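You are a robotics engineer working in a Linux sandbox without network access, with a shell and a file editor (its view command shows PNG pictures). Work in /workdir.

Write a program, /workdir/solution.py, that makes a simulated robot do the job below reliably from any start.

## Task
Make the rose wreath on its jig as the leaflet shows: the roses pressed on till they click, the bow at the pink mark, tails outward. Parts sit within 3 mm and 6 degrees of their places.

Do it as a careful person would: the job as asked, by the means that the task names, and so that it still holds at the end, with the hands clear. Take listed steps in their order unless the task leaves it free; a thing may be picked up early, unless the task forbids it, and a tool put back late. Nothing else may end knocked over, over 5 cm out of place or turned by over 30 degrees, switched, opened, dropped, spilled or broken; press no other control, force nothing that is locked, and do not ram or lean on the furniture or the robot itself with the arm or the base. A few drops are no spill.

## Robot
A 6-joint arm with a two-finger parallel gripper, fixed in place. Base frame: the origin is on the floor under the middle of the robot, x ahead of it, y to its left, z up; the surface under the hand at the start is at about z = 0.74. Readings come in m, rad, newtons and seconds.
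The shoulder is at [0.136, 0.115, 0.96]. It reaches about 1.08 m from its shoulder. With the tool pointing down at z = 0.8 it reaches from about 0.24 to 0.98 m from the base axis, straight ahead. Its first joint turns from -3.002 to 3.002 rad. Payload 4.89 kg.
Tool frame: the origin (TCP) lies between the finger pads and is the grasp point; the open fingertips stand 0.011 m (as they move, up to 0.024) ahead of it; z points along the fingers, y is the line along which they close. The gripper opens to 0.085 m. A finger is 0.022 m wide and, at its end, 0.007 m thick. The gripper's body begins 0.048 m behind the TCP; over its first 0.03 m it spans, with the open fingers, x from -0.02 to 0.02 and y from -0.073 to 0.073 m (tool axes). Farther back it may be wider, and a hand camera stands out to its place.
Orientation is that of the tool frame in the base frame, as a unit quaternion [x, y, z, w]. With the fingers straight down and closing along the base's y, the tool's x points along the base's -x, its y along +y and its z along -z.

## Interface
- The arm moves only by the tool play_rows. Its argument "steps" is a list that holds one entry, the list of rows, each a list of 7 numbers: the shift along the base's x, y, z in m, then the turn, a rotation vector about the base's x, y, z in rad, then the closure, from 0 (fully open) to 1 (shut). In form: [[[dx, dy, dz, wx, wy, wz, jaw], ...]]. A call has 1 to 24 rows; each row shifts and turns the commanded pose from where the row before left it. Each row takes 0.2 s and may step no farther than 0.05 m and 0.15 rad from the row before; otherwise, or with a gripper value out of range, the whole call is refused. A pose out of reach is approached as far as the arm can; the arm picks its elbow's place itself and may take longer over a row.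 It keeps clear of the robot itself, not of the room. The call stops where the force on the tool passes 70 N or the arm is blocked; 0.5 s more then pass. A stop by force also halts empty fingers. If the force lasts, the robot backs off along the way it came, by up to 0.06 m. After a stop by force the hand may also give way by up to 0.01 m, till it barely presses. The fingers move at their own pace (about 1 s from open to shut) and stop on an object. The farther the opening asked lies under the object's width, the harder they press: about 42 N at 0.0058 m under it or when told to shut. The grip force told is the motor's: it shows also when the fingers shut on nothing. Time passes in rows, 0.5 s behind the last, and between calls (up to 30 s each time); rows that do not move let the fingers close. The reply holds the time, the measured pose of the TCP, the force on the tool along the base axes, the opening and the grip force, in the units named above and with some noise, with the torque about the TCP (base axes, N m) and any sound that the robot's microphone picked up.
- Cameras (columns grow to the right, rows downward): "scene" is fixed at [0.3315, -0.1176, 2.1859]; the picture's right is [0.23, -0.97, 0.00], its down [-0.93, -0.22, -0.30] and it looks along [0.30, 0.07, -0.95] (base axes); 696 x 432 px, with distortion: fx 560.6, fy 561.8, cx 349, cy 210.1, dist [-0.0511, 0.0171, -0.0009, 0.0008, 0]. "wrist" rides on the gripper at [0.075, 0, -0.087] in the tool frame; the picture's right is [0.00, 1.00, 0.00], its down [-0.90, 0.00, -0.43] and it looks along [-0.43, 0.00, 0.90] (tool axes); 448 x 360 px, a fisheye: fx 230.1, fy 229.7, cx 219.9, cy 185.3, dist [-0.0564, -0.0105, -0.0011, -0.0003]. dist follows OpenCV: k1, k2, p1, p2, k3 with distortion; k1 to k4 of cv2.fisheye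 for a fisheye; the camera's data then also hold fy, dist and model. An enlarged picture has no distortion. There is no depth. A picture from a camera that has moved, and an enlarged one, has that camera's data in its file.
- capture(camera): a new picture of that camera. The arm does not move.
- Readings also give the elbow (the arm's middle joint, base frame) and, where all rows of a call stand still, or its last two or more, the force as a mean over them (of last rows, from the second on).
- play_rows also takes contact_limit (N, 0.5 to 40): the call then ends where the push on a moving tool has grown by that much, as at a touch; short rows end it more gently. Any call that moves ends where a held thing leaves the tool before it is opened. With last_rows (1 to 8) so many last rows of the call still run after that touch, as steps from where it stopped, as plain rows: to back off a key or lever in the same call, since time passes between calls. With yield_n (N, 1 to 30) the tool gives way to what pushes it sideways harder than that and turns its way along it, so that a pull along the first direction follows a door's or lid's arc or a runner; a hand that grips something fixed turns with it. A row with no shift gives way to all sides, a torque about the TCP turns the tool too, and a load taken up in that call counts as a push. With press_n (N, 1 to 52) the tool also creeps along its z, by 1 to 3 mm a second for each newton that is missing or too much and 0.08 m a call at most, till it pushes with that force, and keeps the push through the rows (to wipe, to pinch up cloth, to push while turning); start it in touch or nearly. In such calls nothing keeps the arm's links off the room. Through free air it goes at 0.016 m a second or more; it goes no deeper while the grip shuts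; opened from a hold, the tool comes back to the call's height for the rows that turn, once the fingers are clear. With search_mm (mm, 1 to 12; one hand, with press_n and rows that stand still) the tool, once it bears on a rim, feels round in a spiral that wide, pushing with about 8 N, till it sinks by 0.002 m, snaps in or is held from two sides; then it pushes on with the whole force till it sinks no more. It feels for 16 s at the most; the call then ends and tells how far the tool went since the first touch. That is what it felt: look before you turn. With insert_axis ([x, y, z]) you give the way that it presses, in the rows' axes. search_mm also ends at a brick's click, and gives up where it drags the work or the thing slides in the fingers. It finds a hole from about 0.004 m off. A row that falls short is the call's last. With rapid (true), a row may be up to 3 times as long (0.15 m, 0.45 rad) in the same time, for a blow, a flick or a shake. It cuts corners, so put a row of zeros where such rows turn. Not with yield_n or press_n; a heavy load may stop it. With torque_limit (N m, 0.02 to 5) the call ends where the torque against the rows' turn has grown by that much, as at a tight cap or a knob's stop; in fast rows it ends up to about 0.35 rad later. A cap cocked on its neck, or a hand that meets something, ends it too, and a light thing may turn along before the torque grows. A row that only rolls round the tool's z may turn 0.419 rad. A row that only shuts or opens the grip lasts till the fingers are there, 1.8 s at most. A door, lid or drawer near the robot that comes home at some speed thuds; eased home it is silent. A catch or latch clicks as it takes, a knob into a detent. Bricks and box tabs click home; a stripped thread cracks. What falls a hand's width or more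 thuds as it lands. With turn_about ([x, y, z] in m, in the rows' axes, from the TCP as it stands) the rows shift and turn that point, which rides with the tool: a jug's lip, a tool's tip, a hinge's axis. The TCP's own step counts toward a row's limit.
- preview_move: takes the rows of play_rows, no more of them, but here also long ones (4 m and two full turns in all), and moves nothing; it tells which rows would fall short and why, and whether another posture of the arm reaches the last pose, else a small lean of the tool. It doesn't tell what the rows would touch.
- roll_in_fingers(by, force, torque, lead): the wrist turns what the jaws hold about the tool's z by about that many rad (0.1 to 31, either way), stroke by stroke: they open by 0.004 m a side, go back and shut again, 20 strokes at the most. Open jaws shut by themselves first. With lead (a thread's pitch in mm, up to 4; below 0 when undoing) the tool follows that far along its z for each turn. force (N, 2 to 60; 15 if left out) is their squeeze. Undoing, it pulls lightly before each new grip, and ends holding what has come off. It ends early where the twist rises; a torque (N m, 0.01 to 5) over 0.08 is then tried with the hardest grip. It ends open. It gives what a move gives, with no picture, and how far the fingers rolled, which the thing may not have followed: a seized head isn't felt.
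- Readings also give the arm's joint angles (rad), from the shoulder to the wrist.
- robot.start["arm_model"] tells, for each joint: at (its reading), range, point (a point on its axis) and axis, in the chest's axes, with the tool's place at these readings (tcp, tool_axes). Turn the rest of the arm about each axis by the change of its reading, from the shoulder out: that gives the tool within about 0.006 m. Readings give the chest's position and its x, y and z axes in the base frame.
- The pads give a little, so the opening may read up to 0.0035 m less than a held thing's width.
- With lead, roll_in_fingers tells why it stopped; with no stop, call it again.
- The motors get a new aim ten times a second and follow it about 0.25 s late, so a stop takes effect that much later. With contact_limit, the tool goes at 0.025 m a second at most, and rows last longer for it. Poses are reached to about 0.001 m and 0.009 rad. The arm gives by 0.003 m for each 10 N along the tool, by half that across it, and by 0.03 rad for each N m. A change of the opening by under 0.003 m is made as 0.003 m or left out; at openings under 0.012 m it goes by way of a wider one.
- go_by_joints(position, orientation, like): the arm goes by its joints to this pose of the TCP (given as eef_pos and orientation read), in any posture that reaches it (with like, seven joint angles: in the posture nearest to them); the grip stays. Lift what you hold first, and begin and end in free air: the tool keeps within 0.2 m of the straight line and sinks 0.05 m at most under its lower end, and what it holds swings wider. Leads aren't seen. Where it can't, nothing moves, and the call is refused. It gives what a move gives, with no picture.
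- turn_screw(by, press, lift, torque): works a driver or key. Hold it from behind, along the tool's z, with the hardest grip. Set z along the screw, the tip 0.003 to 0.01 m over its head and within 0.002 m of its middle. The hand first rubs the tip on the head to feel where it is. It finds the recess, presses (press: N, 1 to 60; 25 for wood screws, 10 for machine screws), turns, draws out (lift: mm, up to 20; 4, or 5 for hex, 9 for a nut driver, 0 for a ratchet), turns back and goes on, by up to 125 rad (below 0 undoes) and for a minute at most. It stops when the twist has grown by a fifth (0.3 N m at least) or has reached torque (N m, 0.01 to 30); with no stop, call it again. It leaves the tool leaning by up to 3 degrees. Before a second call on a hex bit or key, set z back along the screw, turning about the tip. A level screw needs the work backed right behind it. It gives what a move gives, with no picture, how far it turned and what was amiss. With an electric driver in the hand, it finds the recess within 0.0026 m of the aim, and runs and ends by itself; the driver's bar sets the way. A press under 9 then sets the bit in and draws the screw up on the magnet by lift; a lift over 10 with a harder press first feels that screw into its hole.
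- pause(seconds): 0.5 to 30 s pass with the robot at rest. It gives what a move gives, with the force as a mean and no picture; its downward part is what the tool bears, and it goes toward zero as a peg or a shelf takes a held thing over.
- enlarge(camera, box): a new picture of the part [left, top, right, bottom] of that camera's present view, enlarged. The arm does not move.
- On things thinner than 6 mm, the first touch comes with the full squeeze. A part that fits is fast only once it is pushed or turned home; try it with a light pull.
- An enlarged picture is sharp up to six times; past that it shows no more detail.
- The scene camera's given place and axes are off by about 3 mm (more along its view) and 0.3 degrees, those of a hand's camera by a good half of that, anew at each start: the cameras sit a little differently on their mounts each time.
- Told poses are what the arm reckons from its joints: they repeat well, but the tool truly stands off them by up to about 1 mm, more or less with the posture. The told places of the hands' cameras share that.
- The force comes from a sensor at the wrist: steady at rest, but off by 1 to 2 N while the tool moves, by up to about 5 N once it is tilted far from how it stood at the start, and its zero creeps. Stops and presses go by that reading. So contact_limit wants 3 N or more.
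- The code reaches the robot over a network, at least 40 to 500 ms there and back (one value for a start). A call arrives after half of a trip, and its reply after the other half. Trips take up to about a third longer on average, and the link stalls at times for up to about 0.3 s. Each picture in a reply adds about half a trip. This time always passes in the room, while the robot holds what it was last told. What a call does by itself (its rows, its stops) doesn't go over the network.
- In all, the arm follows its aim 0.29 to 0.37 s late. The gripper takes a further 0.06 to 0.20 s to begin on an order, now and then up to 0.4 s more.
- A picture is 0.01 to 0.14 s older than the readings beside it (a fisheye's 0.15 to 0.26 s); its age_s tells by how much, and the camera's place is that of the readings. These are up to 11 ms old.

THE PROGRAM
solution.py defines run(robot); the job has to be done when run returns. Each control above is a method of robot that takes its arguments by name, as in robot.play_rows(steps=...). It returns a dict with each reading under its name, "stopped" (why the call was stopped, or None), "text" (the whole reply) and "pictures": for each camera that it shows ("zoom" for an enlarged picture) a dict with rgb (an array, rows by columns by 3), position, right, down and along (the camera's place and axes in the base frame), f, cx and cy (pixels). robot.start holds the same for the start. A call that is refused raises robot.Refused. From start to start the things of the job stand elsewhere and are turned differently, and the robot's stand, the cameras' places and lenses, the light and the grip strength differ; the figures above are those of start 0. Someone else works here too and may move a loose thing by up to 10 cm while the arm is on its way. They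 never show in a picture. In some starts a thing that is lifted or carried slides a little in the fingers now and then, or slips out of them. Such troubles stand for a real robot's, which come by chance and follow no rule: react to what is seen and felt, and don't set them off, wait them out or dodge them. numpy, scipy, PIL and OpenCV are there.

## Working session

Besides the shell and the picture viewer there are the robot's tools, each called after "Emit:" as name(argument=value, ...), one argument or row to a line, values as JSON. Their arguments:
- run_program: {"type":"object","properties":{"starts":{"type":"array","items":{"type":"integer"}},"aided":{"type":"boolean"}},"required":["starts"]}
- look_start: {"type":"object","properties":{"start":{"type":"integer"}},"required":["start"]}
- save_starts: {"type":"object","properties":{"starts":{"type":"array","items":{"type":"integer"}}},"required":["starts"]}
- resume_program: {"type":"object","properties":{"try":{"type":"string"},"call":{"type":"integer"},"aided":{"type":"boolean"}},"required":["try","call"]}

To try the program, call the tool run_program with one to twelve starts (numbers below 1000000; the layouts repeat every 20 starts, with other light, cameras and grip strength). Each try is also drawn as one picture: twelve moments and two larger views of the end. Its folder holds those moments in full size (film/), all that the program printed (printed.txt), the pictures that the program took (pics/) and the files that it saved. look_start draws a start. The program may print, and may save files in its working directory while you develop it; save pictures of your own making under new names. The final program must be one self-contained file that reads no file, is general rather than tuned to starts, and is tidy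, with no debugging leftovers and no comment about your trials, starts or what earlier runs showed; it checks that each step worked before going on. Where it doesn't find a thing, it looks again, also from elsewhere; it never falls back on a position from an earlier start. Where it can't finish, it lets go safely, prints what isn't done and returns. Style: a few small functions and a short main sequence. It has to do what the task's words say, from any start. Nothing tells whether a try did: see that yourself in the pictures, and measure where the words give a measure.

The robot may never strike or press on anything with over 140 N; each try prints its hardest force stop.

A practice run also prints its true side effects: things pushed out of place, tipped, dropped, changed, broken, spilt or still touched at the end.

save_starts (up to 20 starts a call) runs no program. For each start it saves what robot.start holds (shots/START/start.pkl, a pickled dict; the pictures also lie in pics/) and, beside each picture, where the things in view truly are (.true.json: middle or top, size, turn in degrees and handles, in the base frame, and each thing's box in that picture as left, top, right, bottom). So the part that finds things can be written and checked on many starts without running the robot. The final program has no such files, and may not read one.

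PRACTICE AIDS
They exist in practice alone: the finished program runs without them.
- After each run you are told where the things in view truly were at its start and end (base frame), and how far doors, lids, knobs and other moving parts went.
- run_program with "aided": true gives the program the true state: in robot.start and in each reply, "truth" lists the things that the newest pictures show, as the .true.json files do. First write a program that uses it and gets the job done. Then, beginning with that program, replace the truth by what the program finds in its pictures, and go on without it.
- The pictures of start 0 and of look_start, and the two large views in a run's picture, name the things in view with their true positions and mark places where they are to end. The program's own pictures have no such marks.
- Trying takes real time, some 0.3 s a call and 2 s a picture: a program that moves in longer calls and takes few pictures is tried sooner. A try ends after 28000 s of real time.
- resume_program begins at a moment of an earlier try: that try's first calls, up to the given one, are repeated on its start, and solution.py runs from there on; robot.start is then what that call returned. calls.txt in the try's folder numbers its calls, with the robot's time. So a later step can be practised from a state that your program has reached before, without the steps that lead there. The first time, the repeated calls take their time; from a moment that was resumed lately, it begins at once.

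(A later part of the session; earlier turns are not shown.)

```bash
cd /workdir && ls && wc -l src/*.py dev/*.py
```

```text
__pycache__
dev
pics
runs
shots
solution.py
src
start0
   428 src/10_core.py
   120 src/20_jig.py
   137 src/30_fit.py
   140 src/40_parts.py
   180 src/50_table.py
   265 src/60_handle.py
    91 src/70_main.py
    43 dev/base.py
   102 dev/dbg.py
    22 dev/drop.py
    26 dev/e1.py
    38 dev/e2.py
    24 dev/e3.py
    94 dev/e4.py
    12 dev/ed.py
    76 dev/lib.py
    17 dev/mont.py
     7 dev/rec.py
    38 dev/shape.py
     4 dev/t1.py
    19 dev/t10.py
     8 dev/t11.py
    37 dev/t12.py
    10 dev/t13.py
    12 dev/t14.py
    19 dev/t15.py
    26 dev/t16.py
    25 dev/t17.py
    19 dev/t18.py
     7 dev/t2.py
    18 dev/t3.py
    13 dev/t4.py
    38 dev/t5.py
    23 dev/t6.py
    14 dev/t7.py
    22 dev/t8.py
    26 dev/t9.py
    37 dev/util.py
  2237 total
```

```bash
cd /workdir && cat src/10_core.py src/20_jig.py
```

```text
"""Builds the rose wreath on its jig.

Everything is reckoned in the jig's frame: origin under the middle of the disc, x away from
the pink mark, y to the left, z up from the floor. Poses are 4 x 4 matrices, lengths metres.
"""
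from dataclasses import dataclass, field, replace
from functools import cached_property

import cv2
import numpy as np
from scipy import ndimage
from scipy.optimize import least_squares
from scipy.spatial.transform import Rotation

# The workplace.
TABLE, JIG_TOP, JIG_RADIUS = 0.74, 0.752, 0.127
TABLE_X, TABLE_Y = (-0.44, 0.36), (-0.53, 0.53)
BACK_WALL, LEFT_WALL, COUNTER_Y, COUNTER_TOP = 0.367, 0.537, -0.55, 0.97
LEAFLET_FOOT, LEAFLET_RISE, LEAFLET_HALF = np.array([0.175, 0, TABLE]), np.array([0.193, 0, 0.265]), 0.21
MARK = np.array([[-0.057, 0, 0], [-0.0207, -0.02, 0], [-0.0207, 0.02, 0]])

# The robot.
UPPER_ARM, FOREARM, SIDE_STEP, WRIST_LINK, HAND_LENGTH = 0.425, 0.392, 0.134, 0.1, 0.242
JOINT_LOW = np.array([-2.9, -1.5, 0.12, -1.0, 0.35, -2.97])
JOINT_HIGH = np.array([2.9, 1.85, 2.75, 4.2, 2.8, 2.97])
FULL_OPENING = 0.0853
CAMERA_PITCH = 0.4444
X, Y, Z = np.eye(3)


class Trouble(Exception):
    """A step did not go as planned."""


# ---------------------------------------------------------------- geometry

def shift(*offset):
    pose = np.eye(4)
    pose[:3, 3] = np.ravel(offset)
    return pose


def turn(axis, angle=1.0):
    pose = np.eye(4)
    pose[:3, :3] = cv2.Rodrigues(np.asarray(axis, float) * angle)[0]
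    return pose


def inverse(pose):
    return np.linalg.inv(pose)


def apply(pose, points):
    return np.asarray(points) @ pose[:3, :3].T + pose[:3, 3]


def unit(vector):
    return vector / np.linalg.norm(vector, axis=-1, keepdims=True)


def wrap(angle, period=2 * np.pi):
    return (angle + period / 2) % period - period / 2


def heading(vector):
    return np.arctan2(vector[1], vector[0])


def polar(radius, angle, z=0.0):
    return np.stack(np.broadcast_arrays(radius * np.cos(angle), radius * np.sin(angle), z), -1)


def nudge(step):
    """The pose of a shift and a rotation vector, six numbers."""
    return shift(step[:3]) @ turn(step[3:6])


def difference(start, end):
    """The shift and rotation vector that lead from one pose to another."""
    return np.r_[end[:3, 3] - start[:3, 3], Rotation.from_matrix(end[:3, :3] @ start[:3, :3].T).as_rotvec()]


def advance(pose, step):
    result = turn(step[3:]) @ pose
    result[:3, 3] = pose[:3, 3] + step[:3]
    return result


def hand_pose(point, yaw, lean=0.0, roll=0.0):
    """Fingers down with the camera trailing the heading yaw, leant to point ahead, rolled to point left."""
    return shift(point) @ turn(Z, yaw) @ turn(X, roll) @ turn(Y, np.pi - lean)


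# ---------------------------------------------------------------- kinematics and clearance

def chain(base, q):
    """The tool's pose and the joints' places (shoulder, elbow, three of the wrist) at angles q."""
    ahead, left = polar(1, q[0]), polar(1, q[0] + np.pi / 2)
    elbow = UPPER_ARM * (ahead * np.sin(q[1]) + Z * np.cos(q[1]))
    wrist1 = elbow + FOREARM * (ahead * np.sin(q[1] + q[2]) + Z * np.cos(q[1] + q[2]))
    pitch = q[1] + q[2] - q[3]
    link = ahead * np.cos(pitch) - Z * np.sin(pitch)
    wrist2 = wrist1 + SIDE_STEP * left
    wrist3 = wrist2 + WRIST_LINK * link
    along = np.cross(left, link) * np.sin(q[4]) + left * np.cos(q[4])
    tool = shift(wrist3 + HAND_LENGTH * along)
    tool[:3, :3] = np.c_[-link, np.cross(link, along), along]
    places = [SIDE_STEP * left, elbow + SIDE_STEP * left, elbow, wrist1, wrist2, wrist3]
    return base @ tool @ turn(Z, q[5]), apply(base, places)


def solve(base, pose):
    """The joint angles, elbow up, that give the tool this pose; None if it is out of reach."""
    tool = inverse(base) @ pose
    along = tool[:3, 2]
    wrist3 = tool[:3, 3] - HAND_LENGTH * along
    if np.hypot(*wrist3[:2]) < 2 * SIDE_STEP:
        return None
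    pan = heading(wrist3) - np.arcsin(SIDE_STEP / np.hypot(*wrist3[:2]))
    ahead, left = polar(1, pan), polar(1, pan + np.pi / 2)
    link = unit(np.cross(along, left))
    wrist1 = wrist3 - WRIST_LINK * link
    out, up = wrist1 @ ahead, wrist1[2]
    bend = (out ** 2 + up ** 2 - UPPER_ARM ** 2 - FOREARM ** 2) / (2 * UPPER_ARM * FOREARM)
    if abs(bend) > 1:
        return None
    elbow = np.arccos(bend)
    lift = np.arctan2(out, up) - np.arctan2(FOREARM * np.sin(elbow), UPPER_ARM + FOREARM * bend)
    q = np.array([pan, lift, elbow, lift + elbow - np.arctan2(-link[2], link @ ahead), np.arccos(along @ left),
                  np.arctan2(tool[:3, 0] @ np.cross(link, along), -tool[:3, 0] @ link)])
    return q if np.all((q > JOINT_LOW) & (q < JOINT_HIGH)) else None


def fingertip(opening):
    """How far the fingertips stand ahead of the TCP."""
    return np.sqrt(0.0572 ** 2 - (opening / 2 - 0.006) ** 2) - 0.0332


def hand_balls(opening):
    """Balls (x, y, z, radius) in the tool's frame that cover the hand."""
    tip, half = fingertip(opening), opening / 2
    balls = [[0.085, 0, -0.104, 0.023], [0.055, 0, -0.118, 0.015], [-0.046, 0, -0.097, 0.016],
             [-0.046, 0, -0.125, 0.016], [0, 0, -0.075, 0.03], [0, 0, -0.11, 0.042], [0, 0, -0.15, 0.042],
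             [0, 0, -0.19, 0.042]]
    for side in (-1, 1):
        balls += [[x, side * (half + 0.0037), tip - back, 0.0037]
                  for x in (-0.0075, 0, 0.0075) for back in (0.0037, 0.012)]
        balls += [[x, side * (half + 0.006), tip - 0.024, 0.007] for x in (-0.005, 0.005)]
        balls += [[0, side * (half + 0.012), tip - 0.045, 0.016], [0, side * (0.046 + half / 4), -0.07, 0.02]]
    return np.array(balls)


def arm_balls(places):
    """Balls that cover the arm's links, from the joints' places."""
    shoulder, outer_elbow, elbow, wrist1, wrist2, wrist3 = places
    runs = [(shoulder, outer_elbow, 4, 0.07), (elbow, wrist1, 7, 0.055), (wrist1, wrist2, 3, 0.055),
            (wrist2, wrist3, 3, 0.055), (wrist1, wrist1 - 0.2 * (wrist2 - wrist1), 2, 0.05)]
    return np.vstack([np.c_[np.linspace(a, b, n), np.full(n, radius)] for a, b, n, radius in runs])


def outside(*overshoots):
    """The distance to a box-like body, from how far a point lies beyond each of its faces."""
    over = np.stack(np.broadcast_arrays(*overshoots))
    return np.linalg.norm(np.maximum(over, 0), axis=0) + np.minimum(over.max(0), 0)


def leaflet_gap(points, leaflets):
    """How far points are from the wedge under the leaflet, at whichever of the given poses it stands."""
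    local = np.stack([apply(inverse(pose), points) for pose in leaflets])
    return outside(local @ unit(np.cross(LEAFLET_RISE, Y)), abs(local[..., 1]) - LEAFLET_HALF).min(0)


def room_gap(balls, leaflets):
    """The least distance of the balls from the walls, the counter and the leaflet."""
    x, y, z, radius = balls.T
    gaps = [BACK_WALL - x, LEFT_WALL - y, outside(y - COUNTER_Y, z - COUNTER_TOP), leaflet_gap(balls[:, :3], leaflets)]
    return (np.min(gaps, 0) - radius).min()


def things_gap(balls, posts):
    """The least distance of the balls from upright cylinders (x, y, top, radius)."""
    if not len(posts):
        return np.inf
    apart = np.linalg.norm(balls[:, None, :2] - posts[:, :2], axis=-1) - posts[:, 3]
    return (outside(apart, balls[:, 2:3] - posts[:, 2]) - balls[:, 3:]).min()


# ---------------------------------------------------------------- pictures

class Picture:
    """A picture and the pose of its camera (x right, y down, z along)."""

    def __init__(self, data, pose, tool=None, opening=FULL_OPENING):
        self.data, self.pose, self.eye, self.tool, self.opening = data, pose, pose[:3, 3], tool, opening
        self.rgb = data["rgb"].astype(np.float32)
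        self.focal = np.array([data["f"], data.get("fy", data["f"])])
        self.middle = np.array([data["cx"], data["cy"]])

    def project(self, points):
        local = (np.asarray(points) - self.eye) @ self.pose[:3, :3]
        flat = local[..., :2] / np.maximum(local[..., 2:], 1e-4)
        if "dist" in self.data:
            k, radius = self.data["dist"], np.linalg.norm(flat, axis=-1, keepdims=True) + 1e-9
            bent = np.arctan(radius) if self.data["model"] == "fisheye" else radius
            flat = flat * bent * (1 + k[0] * bent ** 2 + k[1] * bent ** 4) / radius
        return flat * self.focal + self.middle

    def rays(self, pixels):
        """The lines of sight through pixels of an enlarged picture."""
        flat = (np.asarray(pixels) - self.middle) / self.focal
        return unit(np.concatenate([flat, np.ones_like(flat[..., :1])], -1) @ self.pose[:3, :3].T)

    def on_plane(self, pixels, point, normal=Z):
        rays = self.rays(pixels)
        return self.eye + rays * ((point - self.eye) @ normal / (rays @ normal))[..., None]

    def sample(self, points, layer=None):
        """The colours (or a layer's values) seen at a two-dimensional array of points; 0 out of view."""
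        pixels = np.clip(self.project(points), -9, 2000).astype(np.float32)
        return cv2.remap(self.rgb if layer is None else layer, pixels[..., 0], pixels[..., 1], cv2.INTER_LINEAR)

    @cached_property
    def tones(self):
        """Lightness, red against green, and green against blue, with the camera's tone curve undone."""
        rgb = cv2.GaussianBlur(self.rgb, (0, 0), 1.0)
        red, green, blue = np.moveaxis(np.log(rgb + 9) - 0.65 * np.log(289 - rgb), -1, 0)
        return np.dstack([(red + green + blue) / 3, red - green, green - blue])

    def shows(self, points, margin=0.0015):
        """Which points lie inside the picture and not behind the hand."""
        pixels = self.project(points)
        seen = np.all((pixels > 2) & (pixels < np.subtract(self.rgb.shape[1::-1], 3)), -1)
        eye, local = apply(inverse(self.tool), self.eye), apply(inverse(self.tool), points)
        for face in np.linspace(1, -1, 5) * (0.011 + margin):
            share = (eye[0] - face) / np.maximum(eye[0] - local[..., 0], 1e-6)
            _, y, z = np.moveaxis(eye + share[..., None] * (local - eye), -1, 0)
            finger = (abs(y) > self.opening / 2 - margin) & (z < fingertip(self.opening) + 2 * margin)
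            seen &= ~((share < 1) & (finger | (z < -0.049) & (face > 0.01)))
        return seen


def grid(pose, half, step):
    """A raster of points in the xy plane of a pose."""
    half = np.broadcast_to(half, 2)
    x, y = np.meshgrid(*(np.arange(-round(h / step), round(h / step) + 1) * step for h in half), indexing="ij")
    return apply(pose, np.stack([x, y, 0 * x], -1))


def told_pose(data):
    pose = shift(data["position"])
    pose[:3, :3] = Rotation.from_matrix(np.c_[data["right"], data["down"], data["along"]]).as_matrix()
    return pose


# ---------------------------------------------------------------- the arm

class Arm:
    """Moves the robot and takes its pictures, in the jig's frame."""

    NOMINAL_MOUNT = shift(0.075, 0, -0.0865) @ turn(Y, -CAMERA_PITCH) @ turn(Z, np.pi / 2)

    def __init__(self, robot):
        self.robot, self.reading = robot, robot.start
        self.to_jig = np.eye(4)
        self.mount = self.NOMINAL_MOUNT
        self.aim, self.opening = self.tool, FULL_OPENING
        self.load, self.heard, self.headroom = None, "", 0.808
        self.leaflets = [shift(LEAFLET_FOOT + [-0.01, y, 0]) for y in (-0.06, 0.06)]
        self.lens = robot.start["pictures"]["wrist"]
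        self.camera_bias = shift(self.lens["position"] - (self.tool @ self.mount)[:3, 3])
        self.shoulder = shift(np.add(robot.start["chest position"], robot.start["arm_model"]["point"][0]))

    @property
    def tool(self):
        pose = shift(self.reading["eef_pos"])
        pose[:3, :3] = Rotation.from_quat(self.reading["orientation"]).as_matrix()
        return self.to_jig @ pose

    @property
    def base(self):
        return self.to_jig @ self.shoulder

    def reframe(self, jig):
        """Takes the jig's pose, given in the present frame, as the new frame."""
        self.to_jig, self.aim = inverse(jig) @ self.to_jig, inverse(jig) @ self.aim

    def balls(self, pose, opening=None):
        """Balls that cover the hand, and what it holds, at a pose."""
        balls = hand_balls(opening or self.reading["opening"])
        if self.load:
            balls = np.vstack([balls, np.c_[apply(self.load.pose, self.load.kind.body), 0 * self.load.kind.body[:, 0]]])
        return np.c_[apply(pose, balls[:, :3]), balls[:, 3]]

    def lowest(self, pose):
        return (self.balls(pose) @ [0, 0, 1, -1]).min()

    def gap(self, pose, opening=None, floor=TABLE - 0.004, q=None):
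        """How far the robot stays from the room at this pose; below zero where it can't stand so."""
        q = solve(self.base, pose) if q is None else q
        if q is None:
            return -1.0
        balls = np.vstack([self.balls(pose, opening), arm_balls(chain(self.base, q)[1])])
        return room_gap(balls, self.leaflets) if (balls @ [0, 0, 1, -1]).min() > floor else -1.0

    def follow(self, poses, rest=0, **options):
        """Plays one row for each pose, then rows at rest. Tells why it stopped early, or None."""
        rotate = self.to_jig[:3, :3].T
        closure = float(np.clip(1 - self.opening / FULL_OPENING, 0, 1))
        steps = [difference(a, b) for a, b in zip([self.aim, *poses], poses)] + [np.zeros(6)] * rest
        rows = [[*map(float, rotate @ step[:3]), *map(float, rotate @ step[3:]), closure] for step in steps]
        for first in range(0, len(rows), 24):
            self.reading = self.robot.play_rows(steps=[rows[first:first + 24]], **options)
            self.heard += "".join(line for line in self.reading["text"].splitlines() if "heard" in line)
            if self.reading["stopped"]:
                break
        self.aim = poses[-1] if len(poses) else self.aim
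        lag = difference(self.aim, self.tool)
        if self.reading["stopped"] or np.linalg.norm(lag[:3]) > 0.002 or np.linalg.norm(lag[3:]) > 0.016:
            self.aim = self.tool
        if self.load and "left the tool" in (self.reading["stopped"] or ""):
            name, self.load = self.load.kind.name, None
            raise Trouble(f"the {name} has slipped out")
        return self.reading["stopped"]

    def line(self, goal, pace=0.03, rest=0, **options):
        """Moves straight to a pose, at most pace metres a row."""
        step = difference(self.aim, goal)
        count = int(max(np.linalg.norm(step[:3]) / pace, np.linalg.norm(step[3:]) / 0.12)) + 1
        return self.follow([advance(self.aim, step * (k + 1) / count) for k in range(count)], rest, **options)

    def settle(self, goal, point=np.zeros(3)):
        """Trims the arm's aim till a point of the tool stands right over its place in the goal pose."""
        for _ in range(5):
            miss = apply(goal, point) - apply(self.tool, point)
            twist = difference(self.tool, goal)[3:]
            twist *= np.abs(twist) > 0.007
            if np.hypot(*miss[:2]) < 0.00045 and not twist.any():
                break
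            self.line(advance(self.aim, 0.7 * np.r_[miss, twist]))
        self.aim = goal

    def sweep(self, start, end):
        """The joint angles and poses, one for each row, of an even turn of the joints."""
        count = int(np.abs(end - start).max() / 0.13) + 2
        while True:
            angles = np.linspace(start, end, count + 1)
            poses = [chain(self.base, q)[0] for q in angles]
            steps = np.array([difference(a, b) for a, b in zip(poses, poses[1:])])
            if np.linalg.norm(steps[:, :3], axis=1).max() < 0.043 and np.linalg.norm(steps[:, 3:], axis=1).max() < 0.135:
                return angles[1:], poses[1:]
            count += 1 + count // 8

    def travel(self, goal, rest=2):
        """Goes through free air to a pose, round the room and above all that stands on the table."""
        start, end = np.delete(self.reading["joint angles"], 2), solve(self.base, goal)
        if end is None:
            raise Trouble("a pose is out of reach")
        start = start if solve(self.base, self.aim) is None else solve(self.base, self.aim)
        ends = [chain(self.base, q)[0] for q in (start, end)]
        floor = min(self.headroom, *(self.lowest(pose) - 0.004 for pose in ends))
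        margin = min(0.025, *(self.gap(pose, q=q) - 0.004 for pose, q in zip(ends, (start, end))))
        for stops in self.detours(start, end):
            legs = [self.sweep(a, b) for a, b in zip([start, *stops], [*stops, end])]
            angles, poses = (np.concatenate(part) for part in zip(*legs))
            if all(self.gap(pose, floor=floor, q=q) > margin for q, pose in zip(angles, poses)):
                if self.follow(list(poses), rest):
                    raise Trouble("the arm was stopped on its way")
                return
        raise Trouble("there is no clear way to a pose")

    def detours(self, start, end):
        """Lists of stops between two postures: none, then ever farther in over the table."""
        yield []
        hub = solve(self.base, hand_pose([-0.1, 0, 1.0], heading(-self.base[:2, 3])))
        for first, second in ((0.15, 0.15), (0.35, 0.35), (0, 0.6), (0.6, 0), (0.6, 0.6), (1, 1)):
            yield [np.r_[(q + share * (hub - q))[:5], q[5]] for q, share in ((start, first), (end, second))]

    def grip(self, opening):
        """Drives the jaws to an opening and tells the one they reach."""
        self.opening = opening
        self.follow([], rest=3)
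        return self.reading["opening"]

    def picture(self, data):
        """Wraps a wrist picture, with the camera placed by the measured mount."""
        tool = self.to_jig @ inverse(self.camera_bias) @ told_pose(data) @ inverse(self.NOMINAL_MOUNT)
        return Picture(data, tool @ self.mount, tool, self.reading["opening"])

    def look(self, point, radius):
        """An enlarged wrist picture of a ball round a point."""
        lens = Picture(self.lens, self.tool @ self.mount)
        local = apply(inverse(lens.pose), point)
        sight = unit(local)
        across = unit(np.cross(Y, sight))
        rim = local + radius * polar(1, np.arange(8) * np.pi / 4) @ [across, np.cross(sight, across), sight]
        flat = rim[:, :2] / np.maximum(rim[:, 2:], 0.02)
        corners = [[[x, y, 1] for x in (flat[:, 0].min(), flat[:, 0].max())] for y in (flat[:, 1].min(), flat[:, 1].max())]
        pixels = lens.project(apply(lens.pose, corners))
        size = self.lens["rgb"].shape[1::-1]
        low = np.clip([pixels[:, 0, 0].max(), pixels[0, :, 1].max()], 0, np.subtract(size, 20))
        high = np.clip([pixels[:, 1, 0].min(), pixels[1, :, 1].min()], low + 20, size)
        box = [int(round(value)) for value in (*low, *high)]
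        return self.picture(self.robot.enlarge(camera="wrist", box=box)["pictures"]["zoom"])

    def view_poses(self, point, distance):
        """Poses from which the camera sees a point, each with its line of sight."""
        for slant in (0.0, 0.2, 0.4, 0.6, 0.8):
            for yaw in np.arange(12) * np.pi / 6:
                for lean in (slant, slant - 0.35):
                    sight = polar(np.sin(slant), yaw, -np.cos(slant))
                    pose = hand_pose(point - distance * sight, yaw, lean) @ shift(-self.mount[:3, 3])
                    yield pose, sight

    def view(self, point, radius, want=-Z):
        """Goes where the camera sees a ball round a point along about the wanted line of sight, and looks."""
        distance = np.clip(1.9 * radius, 0.22, 0.42)
        options = []
        for pose, sight in self.view_poses(np.asarray(point), distance):
            q = solve(self.base, pose)
            if q is not None and q[2] > 0.3:
                askew = np.arccos(min((pose @ self.mount)[:3, 2] @ sight, 1)) * radius / distance
                options.append((np.arccos(min(sight @ want, 1)) + askew + 0.08 * abs(q[5]), pose))
        for _, pose in sorted(options, key=lambda option: option[0]):
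            sight = np.linspace(point, (pose @ self.mount)[:3, 3], 12)[2:]
            if self.gap(pose, floor=0.835) > 0.025 and leaflet_gap(sight, self.leaflets).min() > 0:
                self.travel(pose)
                return self.look(point, radius)
        raise Trouble("there is no place to look from")


# ---------------------------------------------------------------- finding the jig

def pinkness(rgb):
    return np.minimum(rgb[..., 0], rgb[..., 2]) - rgb[..., 1]


def ring_kernel(inner, outer, step):
    radius = np.linalg.norm(grid(np.eye(4), outer, step), axis=-1)
    return ((radius >= inner) & (radius <= outer)).astype(np.uint8)


def spot_mark(picture):
    """How clearly a picture shows a pink spot amid yellow wood, and where."""
    points = grid(shift(0.4, 0, JIG_TOP), (0.8, 1.1), 0.004)
    pink = pinkness(cv2.GaussianBlur(picture.sample(points), (0, 0), 1.2))
    score = pink - cv2.dilate(pink, ring_kernel(0.036, 0.055, 0.004))
    return score.max(), points[np.unravel_index(score.argmax(), score.shape)]


def edge_points(picture, layer, places, normals, reach):
    """Where a layer of the picture falls most steeply along each normal, within reach of its place."""
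    offsets = np.linspace(-reach, reach, 41)
    fall = -np.gradient(picture.sample(places[:, None] + offsets[:, None] * normals[:, None], layer), axis=1)
    weight = np.maximum(fall - 0.5 * fall.max(1, keepdims=True), 0) + 1e-9
    return places + normals * (weight @ offsets / weight.sum(1))[:, None]


def mark_corners(picture, near):
    """The pixels of the pink triangle's three corners, anticlockwise from above."""
    points = grid(shift(near), 0.05, 0.0005)
    layer = cv2.GaussianBlur(pinkness(picture.rgb), (0, 0), 0.8)
    pink = picture.sample(points, layer + 255) - 255
    level = (np.percentile(pink, 98) + np.median(pink[pink > -250])) / 2
    contours = cv2.findContours((pink > level).astype(np.uint8), cv2.RETR_EXTERNAL, cv2.CHAIN_APPROX_NONE)[0]
    outline = max(contours, key=cv2.contourArea)[:, 0]
    area, corners = cv2.minEnclosingTriangle(np.float32(points[outline[:, 1], outline[:, 0], None, :2] * 1000))
    if not 550 < area < 950:
        raise Trouble("the pink mark isn't clear")
    corners = np.c_[corners[:, 0] / 1000, np.full(3, near[2])]
    corners = corners[np.argsort(np.arctan2(*(corners - corners.mean(0)).T[1::-1]))]
    sides = []
    for a, b in zip(corners, np.roll(corners, -1, 0)):
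        places = a + np.linspace(0.15, 0.85, 30)[:, None] * (b - a)
        edge = edge_points(picture, layer, places, np.tile(unit(np.cross(b - a, Z)), (30, 1)), 0.002)
        du, dv, u, v = cv2.fitLine(np.float32(picture.project(edge)), cv2.DIST_HUBER, 0, 0.01, 0.01).ravel()
        sides.append(np.cross([u, v, 1.0], [u + 100.0 * du, v + 100.0 * dv, 1.0]))
    meets = np.cross(np.roll(sides, 1, 0), sides)
    return meets[:, :2] / meets[:, 2:]


def jig_pose(picture, near):
    """The jig's pose by the mark: of its three corners the tip is the one that puts the disc's rim right."""
    corners = picture.on_plane(mark_corners(picture, near), near)
    colour = np.log(cv2.GaussianBlur(picture.rgb, (0, 0), 1) + 10)
    yellow = colour[..., 1] - colour[..., 2]
    around = np.linspace(0, 2 * np.pi, 90)[None]
    options = []
    for tip in corners:
        pose = shift(*tip[:2], 0) @ turn(Z, heading(corners.mean(0) - tip)) @ shift(-MARK[0])
        inner, outer = (picture.sample(apply(pose, polar(JIG_RADIUS + d, around, JIG_TOP)), yellow)
                        for d in (-0.006, 0.008))
        options.append((np.median(inner - outer), pose))
    return max(options, key=lambda option: option[0])[1]


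def find_jig(arm):
    """Finds the jig, first from afar and then from above, and makes its frame the arm's."""
    pictures = arm.robot.start["pictures"]
    for attempt in range(5):
        score, mark = max(spot_mark(Picture(data, told_pose(data))) for data in pictures.values())
        if score > 55:
            break
        inward = shift(*-0.1 * arm.tool[:2, 3], 0.05) if np.hypot(*arm.tool[:2, 3]) > 0.45 else shift(0, 0, 0.05)
        arm.line(turn(Z, -0.3 * np.sign(arm.tool[1, 3])) @ inward @ arm.aim, rest=2)
        pictures = {name: arm.robot.capture(camera=name)["pictures"][name] for name in pictures}
    else:
        raise Trouble("the jig isn't in sight")
    arm.line(hand_pose([*0.95 * mark[:2], 1.02], heading(mark)), pace=0.04, rest=2)
    arm.reframe(jig_pose(arm.look(mark, 0.18), mark))


def fit_mount(pictures):
    """The corrections of the camera's mount and the jig's frame that make all pictures of the mark agree."""
    near = MARK.mean(0) + JIG_TOP * Z
    pixels = []
    for picture in pictures:
        corners = mark_corners(picture, near)
        pixels.append(np.roll(corners, -picture.on_plane(corners, near)[:, 0].argmin(), 0))

    def unpack(x):
        return nudge(x[:6]), shift(*x[6:8], 0) @ turn(Z, x[8])

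    def misses(x):
        mount, jig = unpack(x)
        rows = [x[:3] / 30, x[3:6] / 60]
        for picture, seen in zip(pictures, pixels):
            moved = Picture(picture.data, picture.pose @ mount)
            scale = np.linalg.norm(near - moved.eye) / moved.focal[0]
            rows.append((moved.project(apply(jig, MARK + JIG_TOP * Z)) - seen).ravel() * scale)
        return np.concatenate(rows) * 1000

    fit = least_squares(misses, np.zeros(9), x_scale=0.001, loss="soft_l1", f_scale=0.2)
    if np.median(np.abs(fit.fun)) > 0.3:
        raise Trouble("the pictures of the pink mark disagree")
    return unpack(fit.x)


def calibrate(arm):
    """Looks at the mark from six sides to learn how the camera sits on the hand."""
    middle = MARK.mean(0) + JIG_TOP * Z
    pictures = []
    for yaw, height, back in ((0, 0.95, 0), (1.57, 0.95, 0), (2, 0.82, 0.03), (0, 0.82, 0.03), (-2, 0.82, 0.03),
                              (-1.57, 0.95, 0)):
        arm.travel(hand_pose([*middle[:2], height], yaw) @ shift(-back, 0, 0))
        pictures.append(arm.look(middle, 0.04))
    mount, jig = fit_mount(pictures)
    arm.mount = arm.mount @ mount
    arm.reframe(jig)
```

```bash
cd /workdir && cat src/30_fit.py src/40_parts.py
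```

```text
# ---------------------------------------------------------------- fitting a part's outline to pictures

@dataclass
class Lump:
    """A convex bit of a part, and two mixes of tones in one of which it exceeds what lies behind it."""
    points: np.ndarray
    contrasts: tuple
    whole: bool = False         # whether its outline shows also where it crosses other lumps


def lathe(*profile, centre=(0, 0, 0)):
    """Points on circles (radius, height) about an upright axis."""
    return np.vstack([polar(radius, np.arange(40) * np.pi / 20, height) for radius, height in profile]) + centre


def outline(picture, lumps, pose, spacing=0.0012):
    """Places on the outline that a part at this pose shows, their outward normals and their contrasts."""
    hulls = []
    for lump in lumps:
        points = apply(pose, lump.points)
        hulls.append(points[cv2.convexHull(np.float32(picture.project(points)), returnPoints=False)[:, 0]])
    walls = [unit(np.cross(np.roll(hull, -1, 0) - picture.eye, hull - picture.eye)) for hull in hulls]
    rows = []
    for lump, hull, wall in zip(lumps, hulls, walls):
        loop = np.vstack([hull, hull[:1]])
        along = np.r_[0, np.cumsum(np.linalg.norm(np.cross(np.diff(loop, axis=0), unit(hull - picture.eye)), axis=1))]
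        count = max(int(along[-1] / spacing), 20)
        stops = (np.arange(count) + 0.5) * along[-1] / count
        places = np.column_stack([np.interp(stops, along, axis) for axis in loop.T])
        normals = wall[np.searchsorted(along, stops) - 1]
        seen = picture.shows(places + 0.001 * normals)
        for other, other_wall in zip(lumps, walls):
            if other is not lump and not lump.whole:
                seen &= ((places + 0.001 * normals - picture.eye) @ other_wall.T).max(1) > 0
        rows.append(np.c_[places, normals, np.tile(np.resize(lump.contrasts, 6), (count, 1))][seen])
    return np.split(np.vstack(rows), (3, 6), axis=1)


def steps_across(picture, places, normals, contrasts, shifts, gap=0.0006):
    """How strongly the picture steps down along each normal, in that place's contrast, at each shift."""
    spots = places[:, None] + shifts
    inner, outer = (picture.sample(spots + side * normals[:, None], picture.tones) for side in (-gap, gap))
    return ((inner - outer) @ contrasts.reshape(-1, 2, 3).transpose(0, 2, 1)).max(-1)


def agreement(pictures, lumps, pose):
    """How much of a part's outline lies on clear edges, from 0 to 1."""
    scores = []
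    for picture in pictures:
        places, normals, contrasts = outline(picture, lumps, pose)
        if len(places):
            shifts = np.array([[-0.0005], [0], [0.0005]]) * normals[:, None]
            scores.extend(np.clip(steps_across(picture, places, normals, contrasts, shifts).max(1), 0, 1))
    return np.sum(scores) / max(len(scores), 30)


def search(pictures, lumps, poses, half, step=0.0015, plane=np.eye(4)):
    """Each pose, shifted in a plane by up to half to where it matches best; the best comes first."""
    shifts = grid(plane, half, step).reshape(-1, 3) - plane[:3, 3]
    results = []
    for pose in poses:
        score, count = np.zeros(len(shifts)), 0
        for picture in pictures:
            edge = outline(picture, lumps, pose, 0.003)
            if len(edge[0]):
                score += np.clip(steps_across(picture, *edge, shifts, 0.8 * step), -1, 1).sum(0)
                count += len(edge[0])
        results.append((score.max() / max(count, 30), shift(shifts[score.argmax()]) @ pose))
    return [pose for _, pose in sorted(results, key=lambda result: -result[0])]


def refine(pictures, lumps, pose, slack, axes=np.eye(4), reaches=(0.003, 0.002, 0.0015, 0.001, 0.001)):
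    """Moves a part till its outline lies on the pictures' edges; slack: how freely it shifts and turns in axes."""
    start, freedoms = pose, np.kron(np.eye(2), axes[:3, :3]) / slack
    stiffness = freedoms @ freedoms.T
    for reach in reaches:
        levers, gaps, weights = [], [], []
        offsets = np.linspace(-reach, reach, 21)
        for picture in pictures:
            places, normals, contrasts = outline(picture, lumps, pose)
            if len(places):
                steps = steps_across(picture, places, normals, contrasts, offsets[:, None] * normals[:, None])
                peaks = np.maximum(steps - 0.6 * steps.max(1, keepdims=True), 0) + 1e-9
                levers.append(np.c_[normals, np.cross(places - pose[:3, 3], normals)])
                gaps.append(peaks @ offsets / peaks.sum(1))
                weights.append(np.clip(steps.max(1), 0, 1) ** 2 / 0.0012 ** 2)
        if not levers:
            break
        levers, gaps, weights = map(np.concatenate, (levers, gaps, weights))
        step = np.zeros(6)
        for _ in range(4):
            trust = weights / (1 + ((gaps - levers @ step) / (0.4 * reach)) ** 2)
            step = np.linalg.solve(levers.T * trust @ levers + stiffness,
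                                   levers.T * trust @ gaps + stiffness @ difference(pose, start))
        pose = advance(pose, step)
    return pose


def best_fit(pictures, lumps, poses):
    """The one of the poses that agrees best with the pictures, and how well it does."""
    return max(((pose, agreement(pictures, lumps, pose)) for pose in poses), key=lambda option: option[1])


def novelty(picture, earlier=None):
    """How much each pixel differs, from 0 to 1, from an earlier picture or else from the bare table.

    Growing darker alone doesn't count, as that is what shadows do.
    """
    tones = picture.tones
    if earlier is not None:
        pixels = np.dstack(np.indices(tones.shape[:2])[::-1])
        tones = tones - earlier.sample(picture.on_plane(pixels, 0.775 * Z), earlier.tones)
    change = cv2.GaussianBlur(tones - np.median(tones, (0, 1)), (0, 0), 1.2) / np.float32([0.4, 0.12, 0.2])
    return np.clip(np.maximum(change[..., 0], np.abs(change[..., 1:]).max(-1)) - 0.4, 0, 1)


def fill_masks(pictures, masks, body, region):
    """Poses, in any attitude, at which the points of a body lie inside the pictures' masks; the best comes first."""
    random, middle = np.random.default_rng(0), body.mean(0)

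    def inside(points, blur):
        return [picture.sample(points, cv2.GaussianBlur(mask, (0, 0), blur)) for picture, mask in zip(pictures, masks)]

    solid = np.min(inside(region, 2), 0).ravel() ** 3
    if solid.sum() < 20:
        return []
    places = random.choice(region.reshape(-1, 3), 6000, p=solid / solid.sum())
    attitudes = Rotation.from_quat(random.normal(size=(6000, 4)))
    for scale, count in zip(np.geomspace(1, 0.1, 24), np.geomspace(600, 40, 24).astype(int)):
        points = (0.92 * (body - middle)) @ attitudes.as_matrix().transpose(0, 2, 1) + places[:, None]
        scores = np.mean(inside(points, 1 + 4 * scale), (0, 2)).reshape(-1, 10)
        best = (10 * np.arange(len(scores)) + scores.argmax(1))[np.argsort(-scores.max(1))][:count].repeat(10)
        jolts = random.normal(size=(len(best), 6)) * scale * (np.arange(len(best)) % 10 > 0)[:, None]
        places, attitudes = places[best] + 0.008 * jolts[:, :3], Rotation.from_rotvec(0.3 * jolts[:, 3:]) * attitudes[best]
    return [nudge(step) @ shift(-middle) for step in np.c_[places, attitudes.as_rotvec()][::10]]


# ---------------------------------------------------------------- the parts

RING_RADIUS, ARC_TOP, COLLAR_TOP = 0.088, 0.022, 0.012
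TAN, DARK, CRIMSON, RED = (0.5, 3, 0), (-1, 0, 0), ((0, 2, -2), (-0.4, 0, 0)), (0, 1, -0.5)
DARK_GREEN = (0, -3, 0), (-0.8, 0, 0)
GREEN, BROWN, CREAM = ((0, -4, 0), (0.5, 0, -1.2)), ((-0.8, 4, 2), (-0.5, 0, -1.2)), ((0.7, -7, 0), (0.5, 0, -1.2))


def millimetres(*rows):
    return np.array(rows) / 1000


def mirrored(points, axis):
    return points - 2 * np.outer(points @ axis, axis)


def arc_lumps(spread, outer, inner):
    """The three lined holes of an arc; its origin is under the middle one, x points outward."""
    lumps = []
    for angle, radii in ((-spread, (outer, inner)), (0, (0.006, 0.0032)), (spread, (outer, inner))):
        centre = polar(RING_RADIUS, angle, 0.0215) - RING_RADIUS * X
        lumps += [Lump(lathe((radius, 0), centre=centre), tone, True) for radius, tone in zip(radii, (TAN, DARK))]
    return lumps


def collar_lumps():
    """Five leaves round a hub; x points along a leaf."""
    edge = millimetres((11.2, 6, 3.7), (15.3, 10.4, 4.9), (27.3, 12.8, 6.4), (37.9, 7.7, 6.3), (44.3, 0, 5.4))
    leaf = np.vstack([edge, mirrored(edge, Y)])
    return [Lump(apply(turn(Z, k * 2 * np.pi / 5), leaf), GREEN) for k in range(5)] + [
        Lump(lathe((0.0108, 0), (0.0108, COLLAR_TOP)), GREEN)]


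def rose_lumps():
    """The bloom and the calyx that it stands on."""
    return [Lump(lathe(*millimetres((12, 9), (17, 16), (21.5, 23), (26, 31.2), (17.3, 41.3))), CRIMSON, True),
            Lump(lathe(*millimetres((11.5, 0), (12, 8))), DARK_GREEN)]


def stem_lumps():
    """A pick's stem and shoulder; its origin is where the two meet."""
    return [Lump(lathe(*millimetres((1.7, -19), (3, -17), (3, 0))), BROWN),
            Lump(lathe(*millimetres((7.4, 0), (7.4, 10))), BROWN)]


def berry_lumps():
    head = lathe(*millimetres((14.1, 15.5), (15.7, 21), (15.1, 29), (10.9, 35), (4, 39.9)))
    return stem_lumps() + [Lump(head, RED)]


def bow_lumps():
    """The knot, and on each side a loop and the two points of a tail; x points along the tails."""
    knot = millimetres((10.9, 4.7, 14.8), (7.9, 7.7, 14.8), (7.9, 4.7, 11.8), (10.9, 4.7, 26.5), (7.9, 7.7, 26.5),
                       (7.9, 4.7, 29.5))
    loop = millimetres((6.9, 7, 21.3), (14, 25.7, 13.6), (14, 25.7, 28.1), (16.1, 32.6, 14.5), (16.1, 32.6, 27.2),
                       (16.1, 34.6, 20.7), (0, 37.8, 20.7))
    knot, loop = (np.vstack([half, mirrored(half, X)]) for half in (knot, loop))
    outer = millimetres((10, 8.4, 18.2), (10, 3.9, 18.2), (48.1, 19.8, 11.8), (57.2, 32.9, 10.3))
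    inner = millimetres((10, -0.7, 18.2), (10, 3.9, 18.2), (48.1, 19.8, 11.8), (56.9, 14.2, 10.3))
    sides = [points for side in (loop, outer, inner) for points in (side, mirrored(side, Y))]
    return stem_lumps() + [Lump(points, CREAM) for points in (np.vstack([knot, mirrored(knot, Y)]), *sides)]


@dataclass
class Hold:
    """A way to pinch a part: at a frame of the part whose y is the line of closing and whose z is up."""
    frame: np.ndarray
    width: float
    depth: float                # how far the fingertips should go past the frame
    leans: range                # the hand's leans about the line of closing that hold, in degrees
    fitting: tuple = (0,)       # those with which the part can be put in its place, the best first
    floor: float = None         # the height in the part's frame above which the fingertips must stay

    @property
    def opening(self):
        return min(self.width + 0.018, FULL_OPENING)


@dataclass
class Kind:
    """A kind of part. Its origin is the point that sits on its seat, with z up."""
    name: str
    lumps: list
    colour: str
    patch: list                 # convex shapes that cover its colour on the table's map
    rests: list                 # how it lies on the table about that patch's origin, the handiest first
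    holds: list
    plunge: float               # how far it goes down from meeting its seat's rim to sitting
    alike: int                  # in how many turns about z it looks the same
    size: float                 # the radius of a picture that shows it
    perches: list = field(default_factory=list)     # other ways in which it may be found
    sure: float = 0.55          # the agreement of its outline that tells it from other things
    shapes: list = None         # convex shapes that make up its body, where its lumps don't

    def __post_init__(self):
        self.shapes = self.shapes or [lump.points for lump in self.lumps]
        self.body = np.vstack([points[::(1 if len(points) < 40 else 7)] for points in self.shapes])

    def turns(self, pose):
        """All poses in which the part looks as at this one."""
        return [pose @ turn(Z, 2 * np.pi * k / self.alike) for k in range(self.alike)]


def ring_piece(length, height=ARC_TOP):
    """Convex shapes that make up the ring to both sides of an arc's origin."""
    ends = np.linspace(-length, length, 7)
    return [np.array([polar(RING_RADIUS + side, angle, z) - RING_RADIUS * X
                      for side in (-0.02, 0.02) for angle in span for z in (0, height)]) for span in zip(ends, ends[1:])]


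def holds(height, yaws, *how, **more):
    return [Hold(shift(0, 0, height) @ turn(Z, np.radians(yaw)), *how, **more) for yaw in yaws]


def lying(height, degrees, point):
    """A part tilted about its y, with a point of it at a height over the patch's origin."""
    return shift(0, 0, height) @ turn(Y, np.radians(degrees)) @ shift(-np.array(point))


UPRIGHT = np.eye(4)
DOWELS = [lathe((0.004, 0.045), centre=polar(RING_RADIUS, angle) - RING_RADIUS * X) for angle in (-np.pi / 4, np.pi / 4)]
ARC_HOLDS = holds(0.018, (-90, 90), 0.0391, 0.013, range(-45, 46, 15))
DOWELLED_ARC = Kind("dowelled arc", arc_lumps(np.pi / 8, 0.0063, 0.0034), "green", ring_piece(0.59), [UPRIGHT],
                    ARC_HOLDS, 0.015, 1, 0.1, sure=0.78, shapes=ring_piece(0.59) + ring_piece(0.98, 0.011) + DOWELS)
PLAIN_ARC = Kind("plain arc", arc_lumps(np.pi / 4, 0.0072, 0.0045), "green", ring_piece(0.98), [UPRIGHT],
                 ARC_HOLDS, 0.034, 1, 0.11, shapes=ring_piece(0.98))
COLLAR = Kind("leaf collar", collar_lumps(), "green", [lathe((0.034, 0))], [UPRIGHT],
              holds(0.012, (0, 18, 36, 54), 0.0206, 0.009, range(-48, 49, 12), floor=0.003), 0.023, 5, 0.065)
ROSE = Kind("rose", rose_lumps(), "red", [lathe((0.025, 0))], [UPRIGHT, lying(0.0214, 65, (0, 0, 0.026))],
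            holds(0.026, (0,), 0.0492, 0.011, range(-135, 136, 15)), 0.011, 24, 0.055,
            [lying(0.0231, 131, (0, 0, 0.026)), lying(0.016, 180, (0, 0, 0.026))])
BERRY = Kind("berry pick", berry_lumps(), "red", [lathe((0.015, 0))], [lying(0.0157, 90, (0, 0, 0.026))],
             holds(0.024, (0,), 0.032, 0.011, range(-150, 151, 15), (45, 60, 30))
             + holds(-0.001, (0,), 0.0148, 0.008, (-120, -105, -90, 90, 105, 120), ()), 0.019, 24, 0.06,
             [lying(height, tilt, (0, 0, 0.026)) for height, tilt in ((0.017, 70), (0.022, 95), (0.018, 130))])
BOW = Kind("bow", bow_lumps(), "cream", [lathe((0.028, 0))], [lying(0.0176, 28, (0, 0, 0)) @ shift(-0.018, 0, -0.0096)],
           holds(0.026, (-90, 90), 0.022, 0.007, range(-45, 46, 15))
           + holds(0.021, (0, 180), 0.072, 0.009, range(-150, 151, 15), ()), 0.019, 1, 0.075, [shift(-0.01, 0, 0.028)])
```

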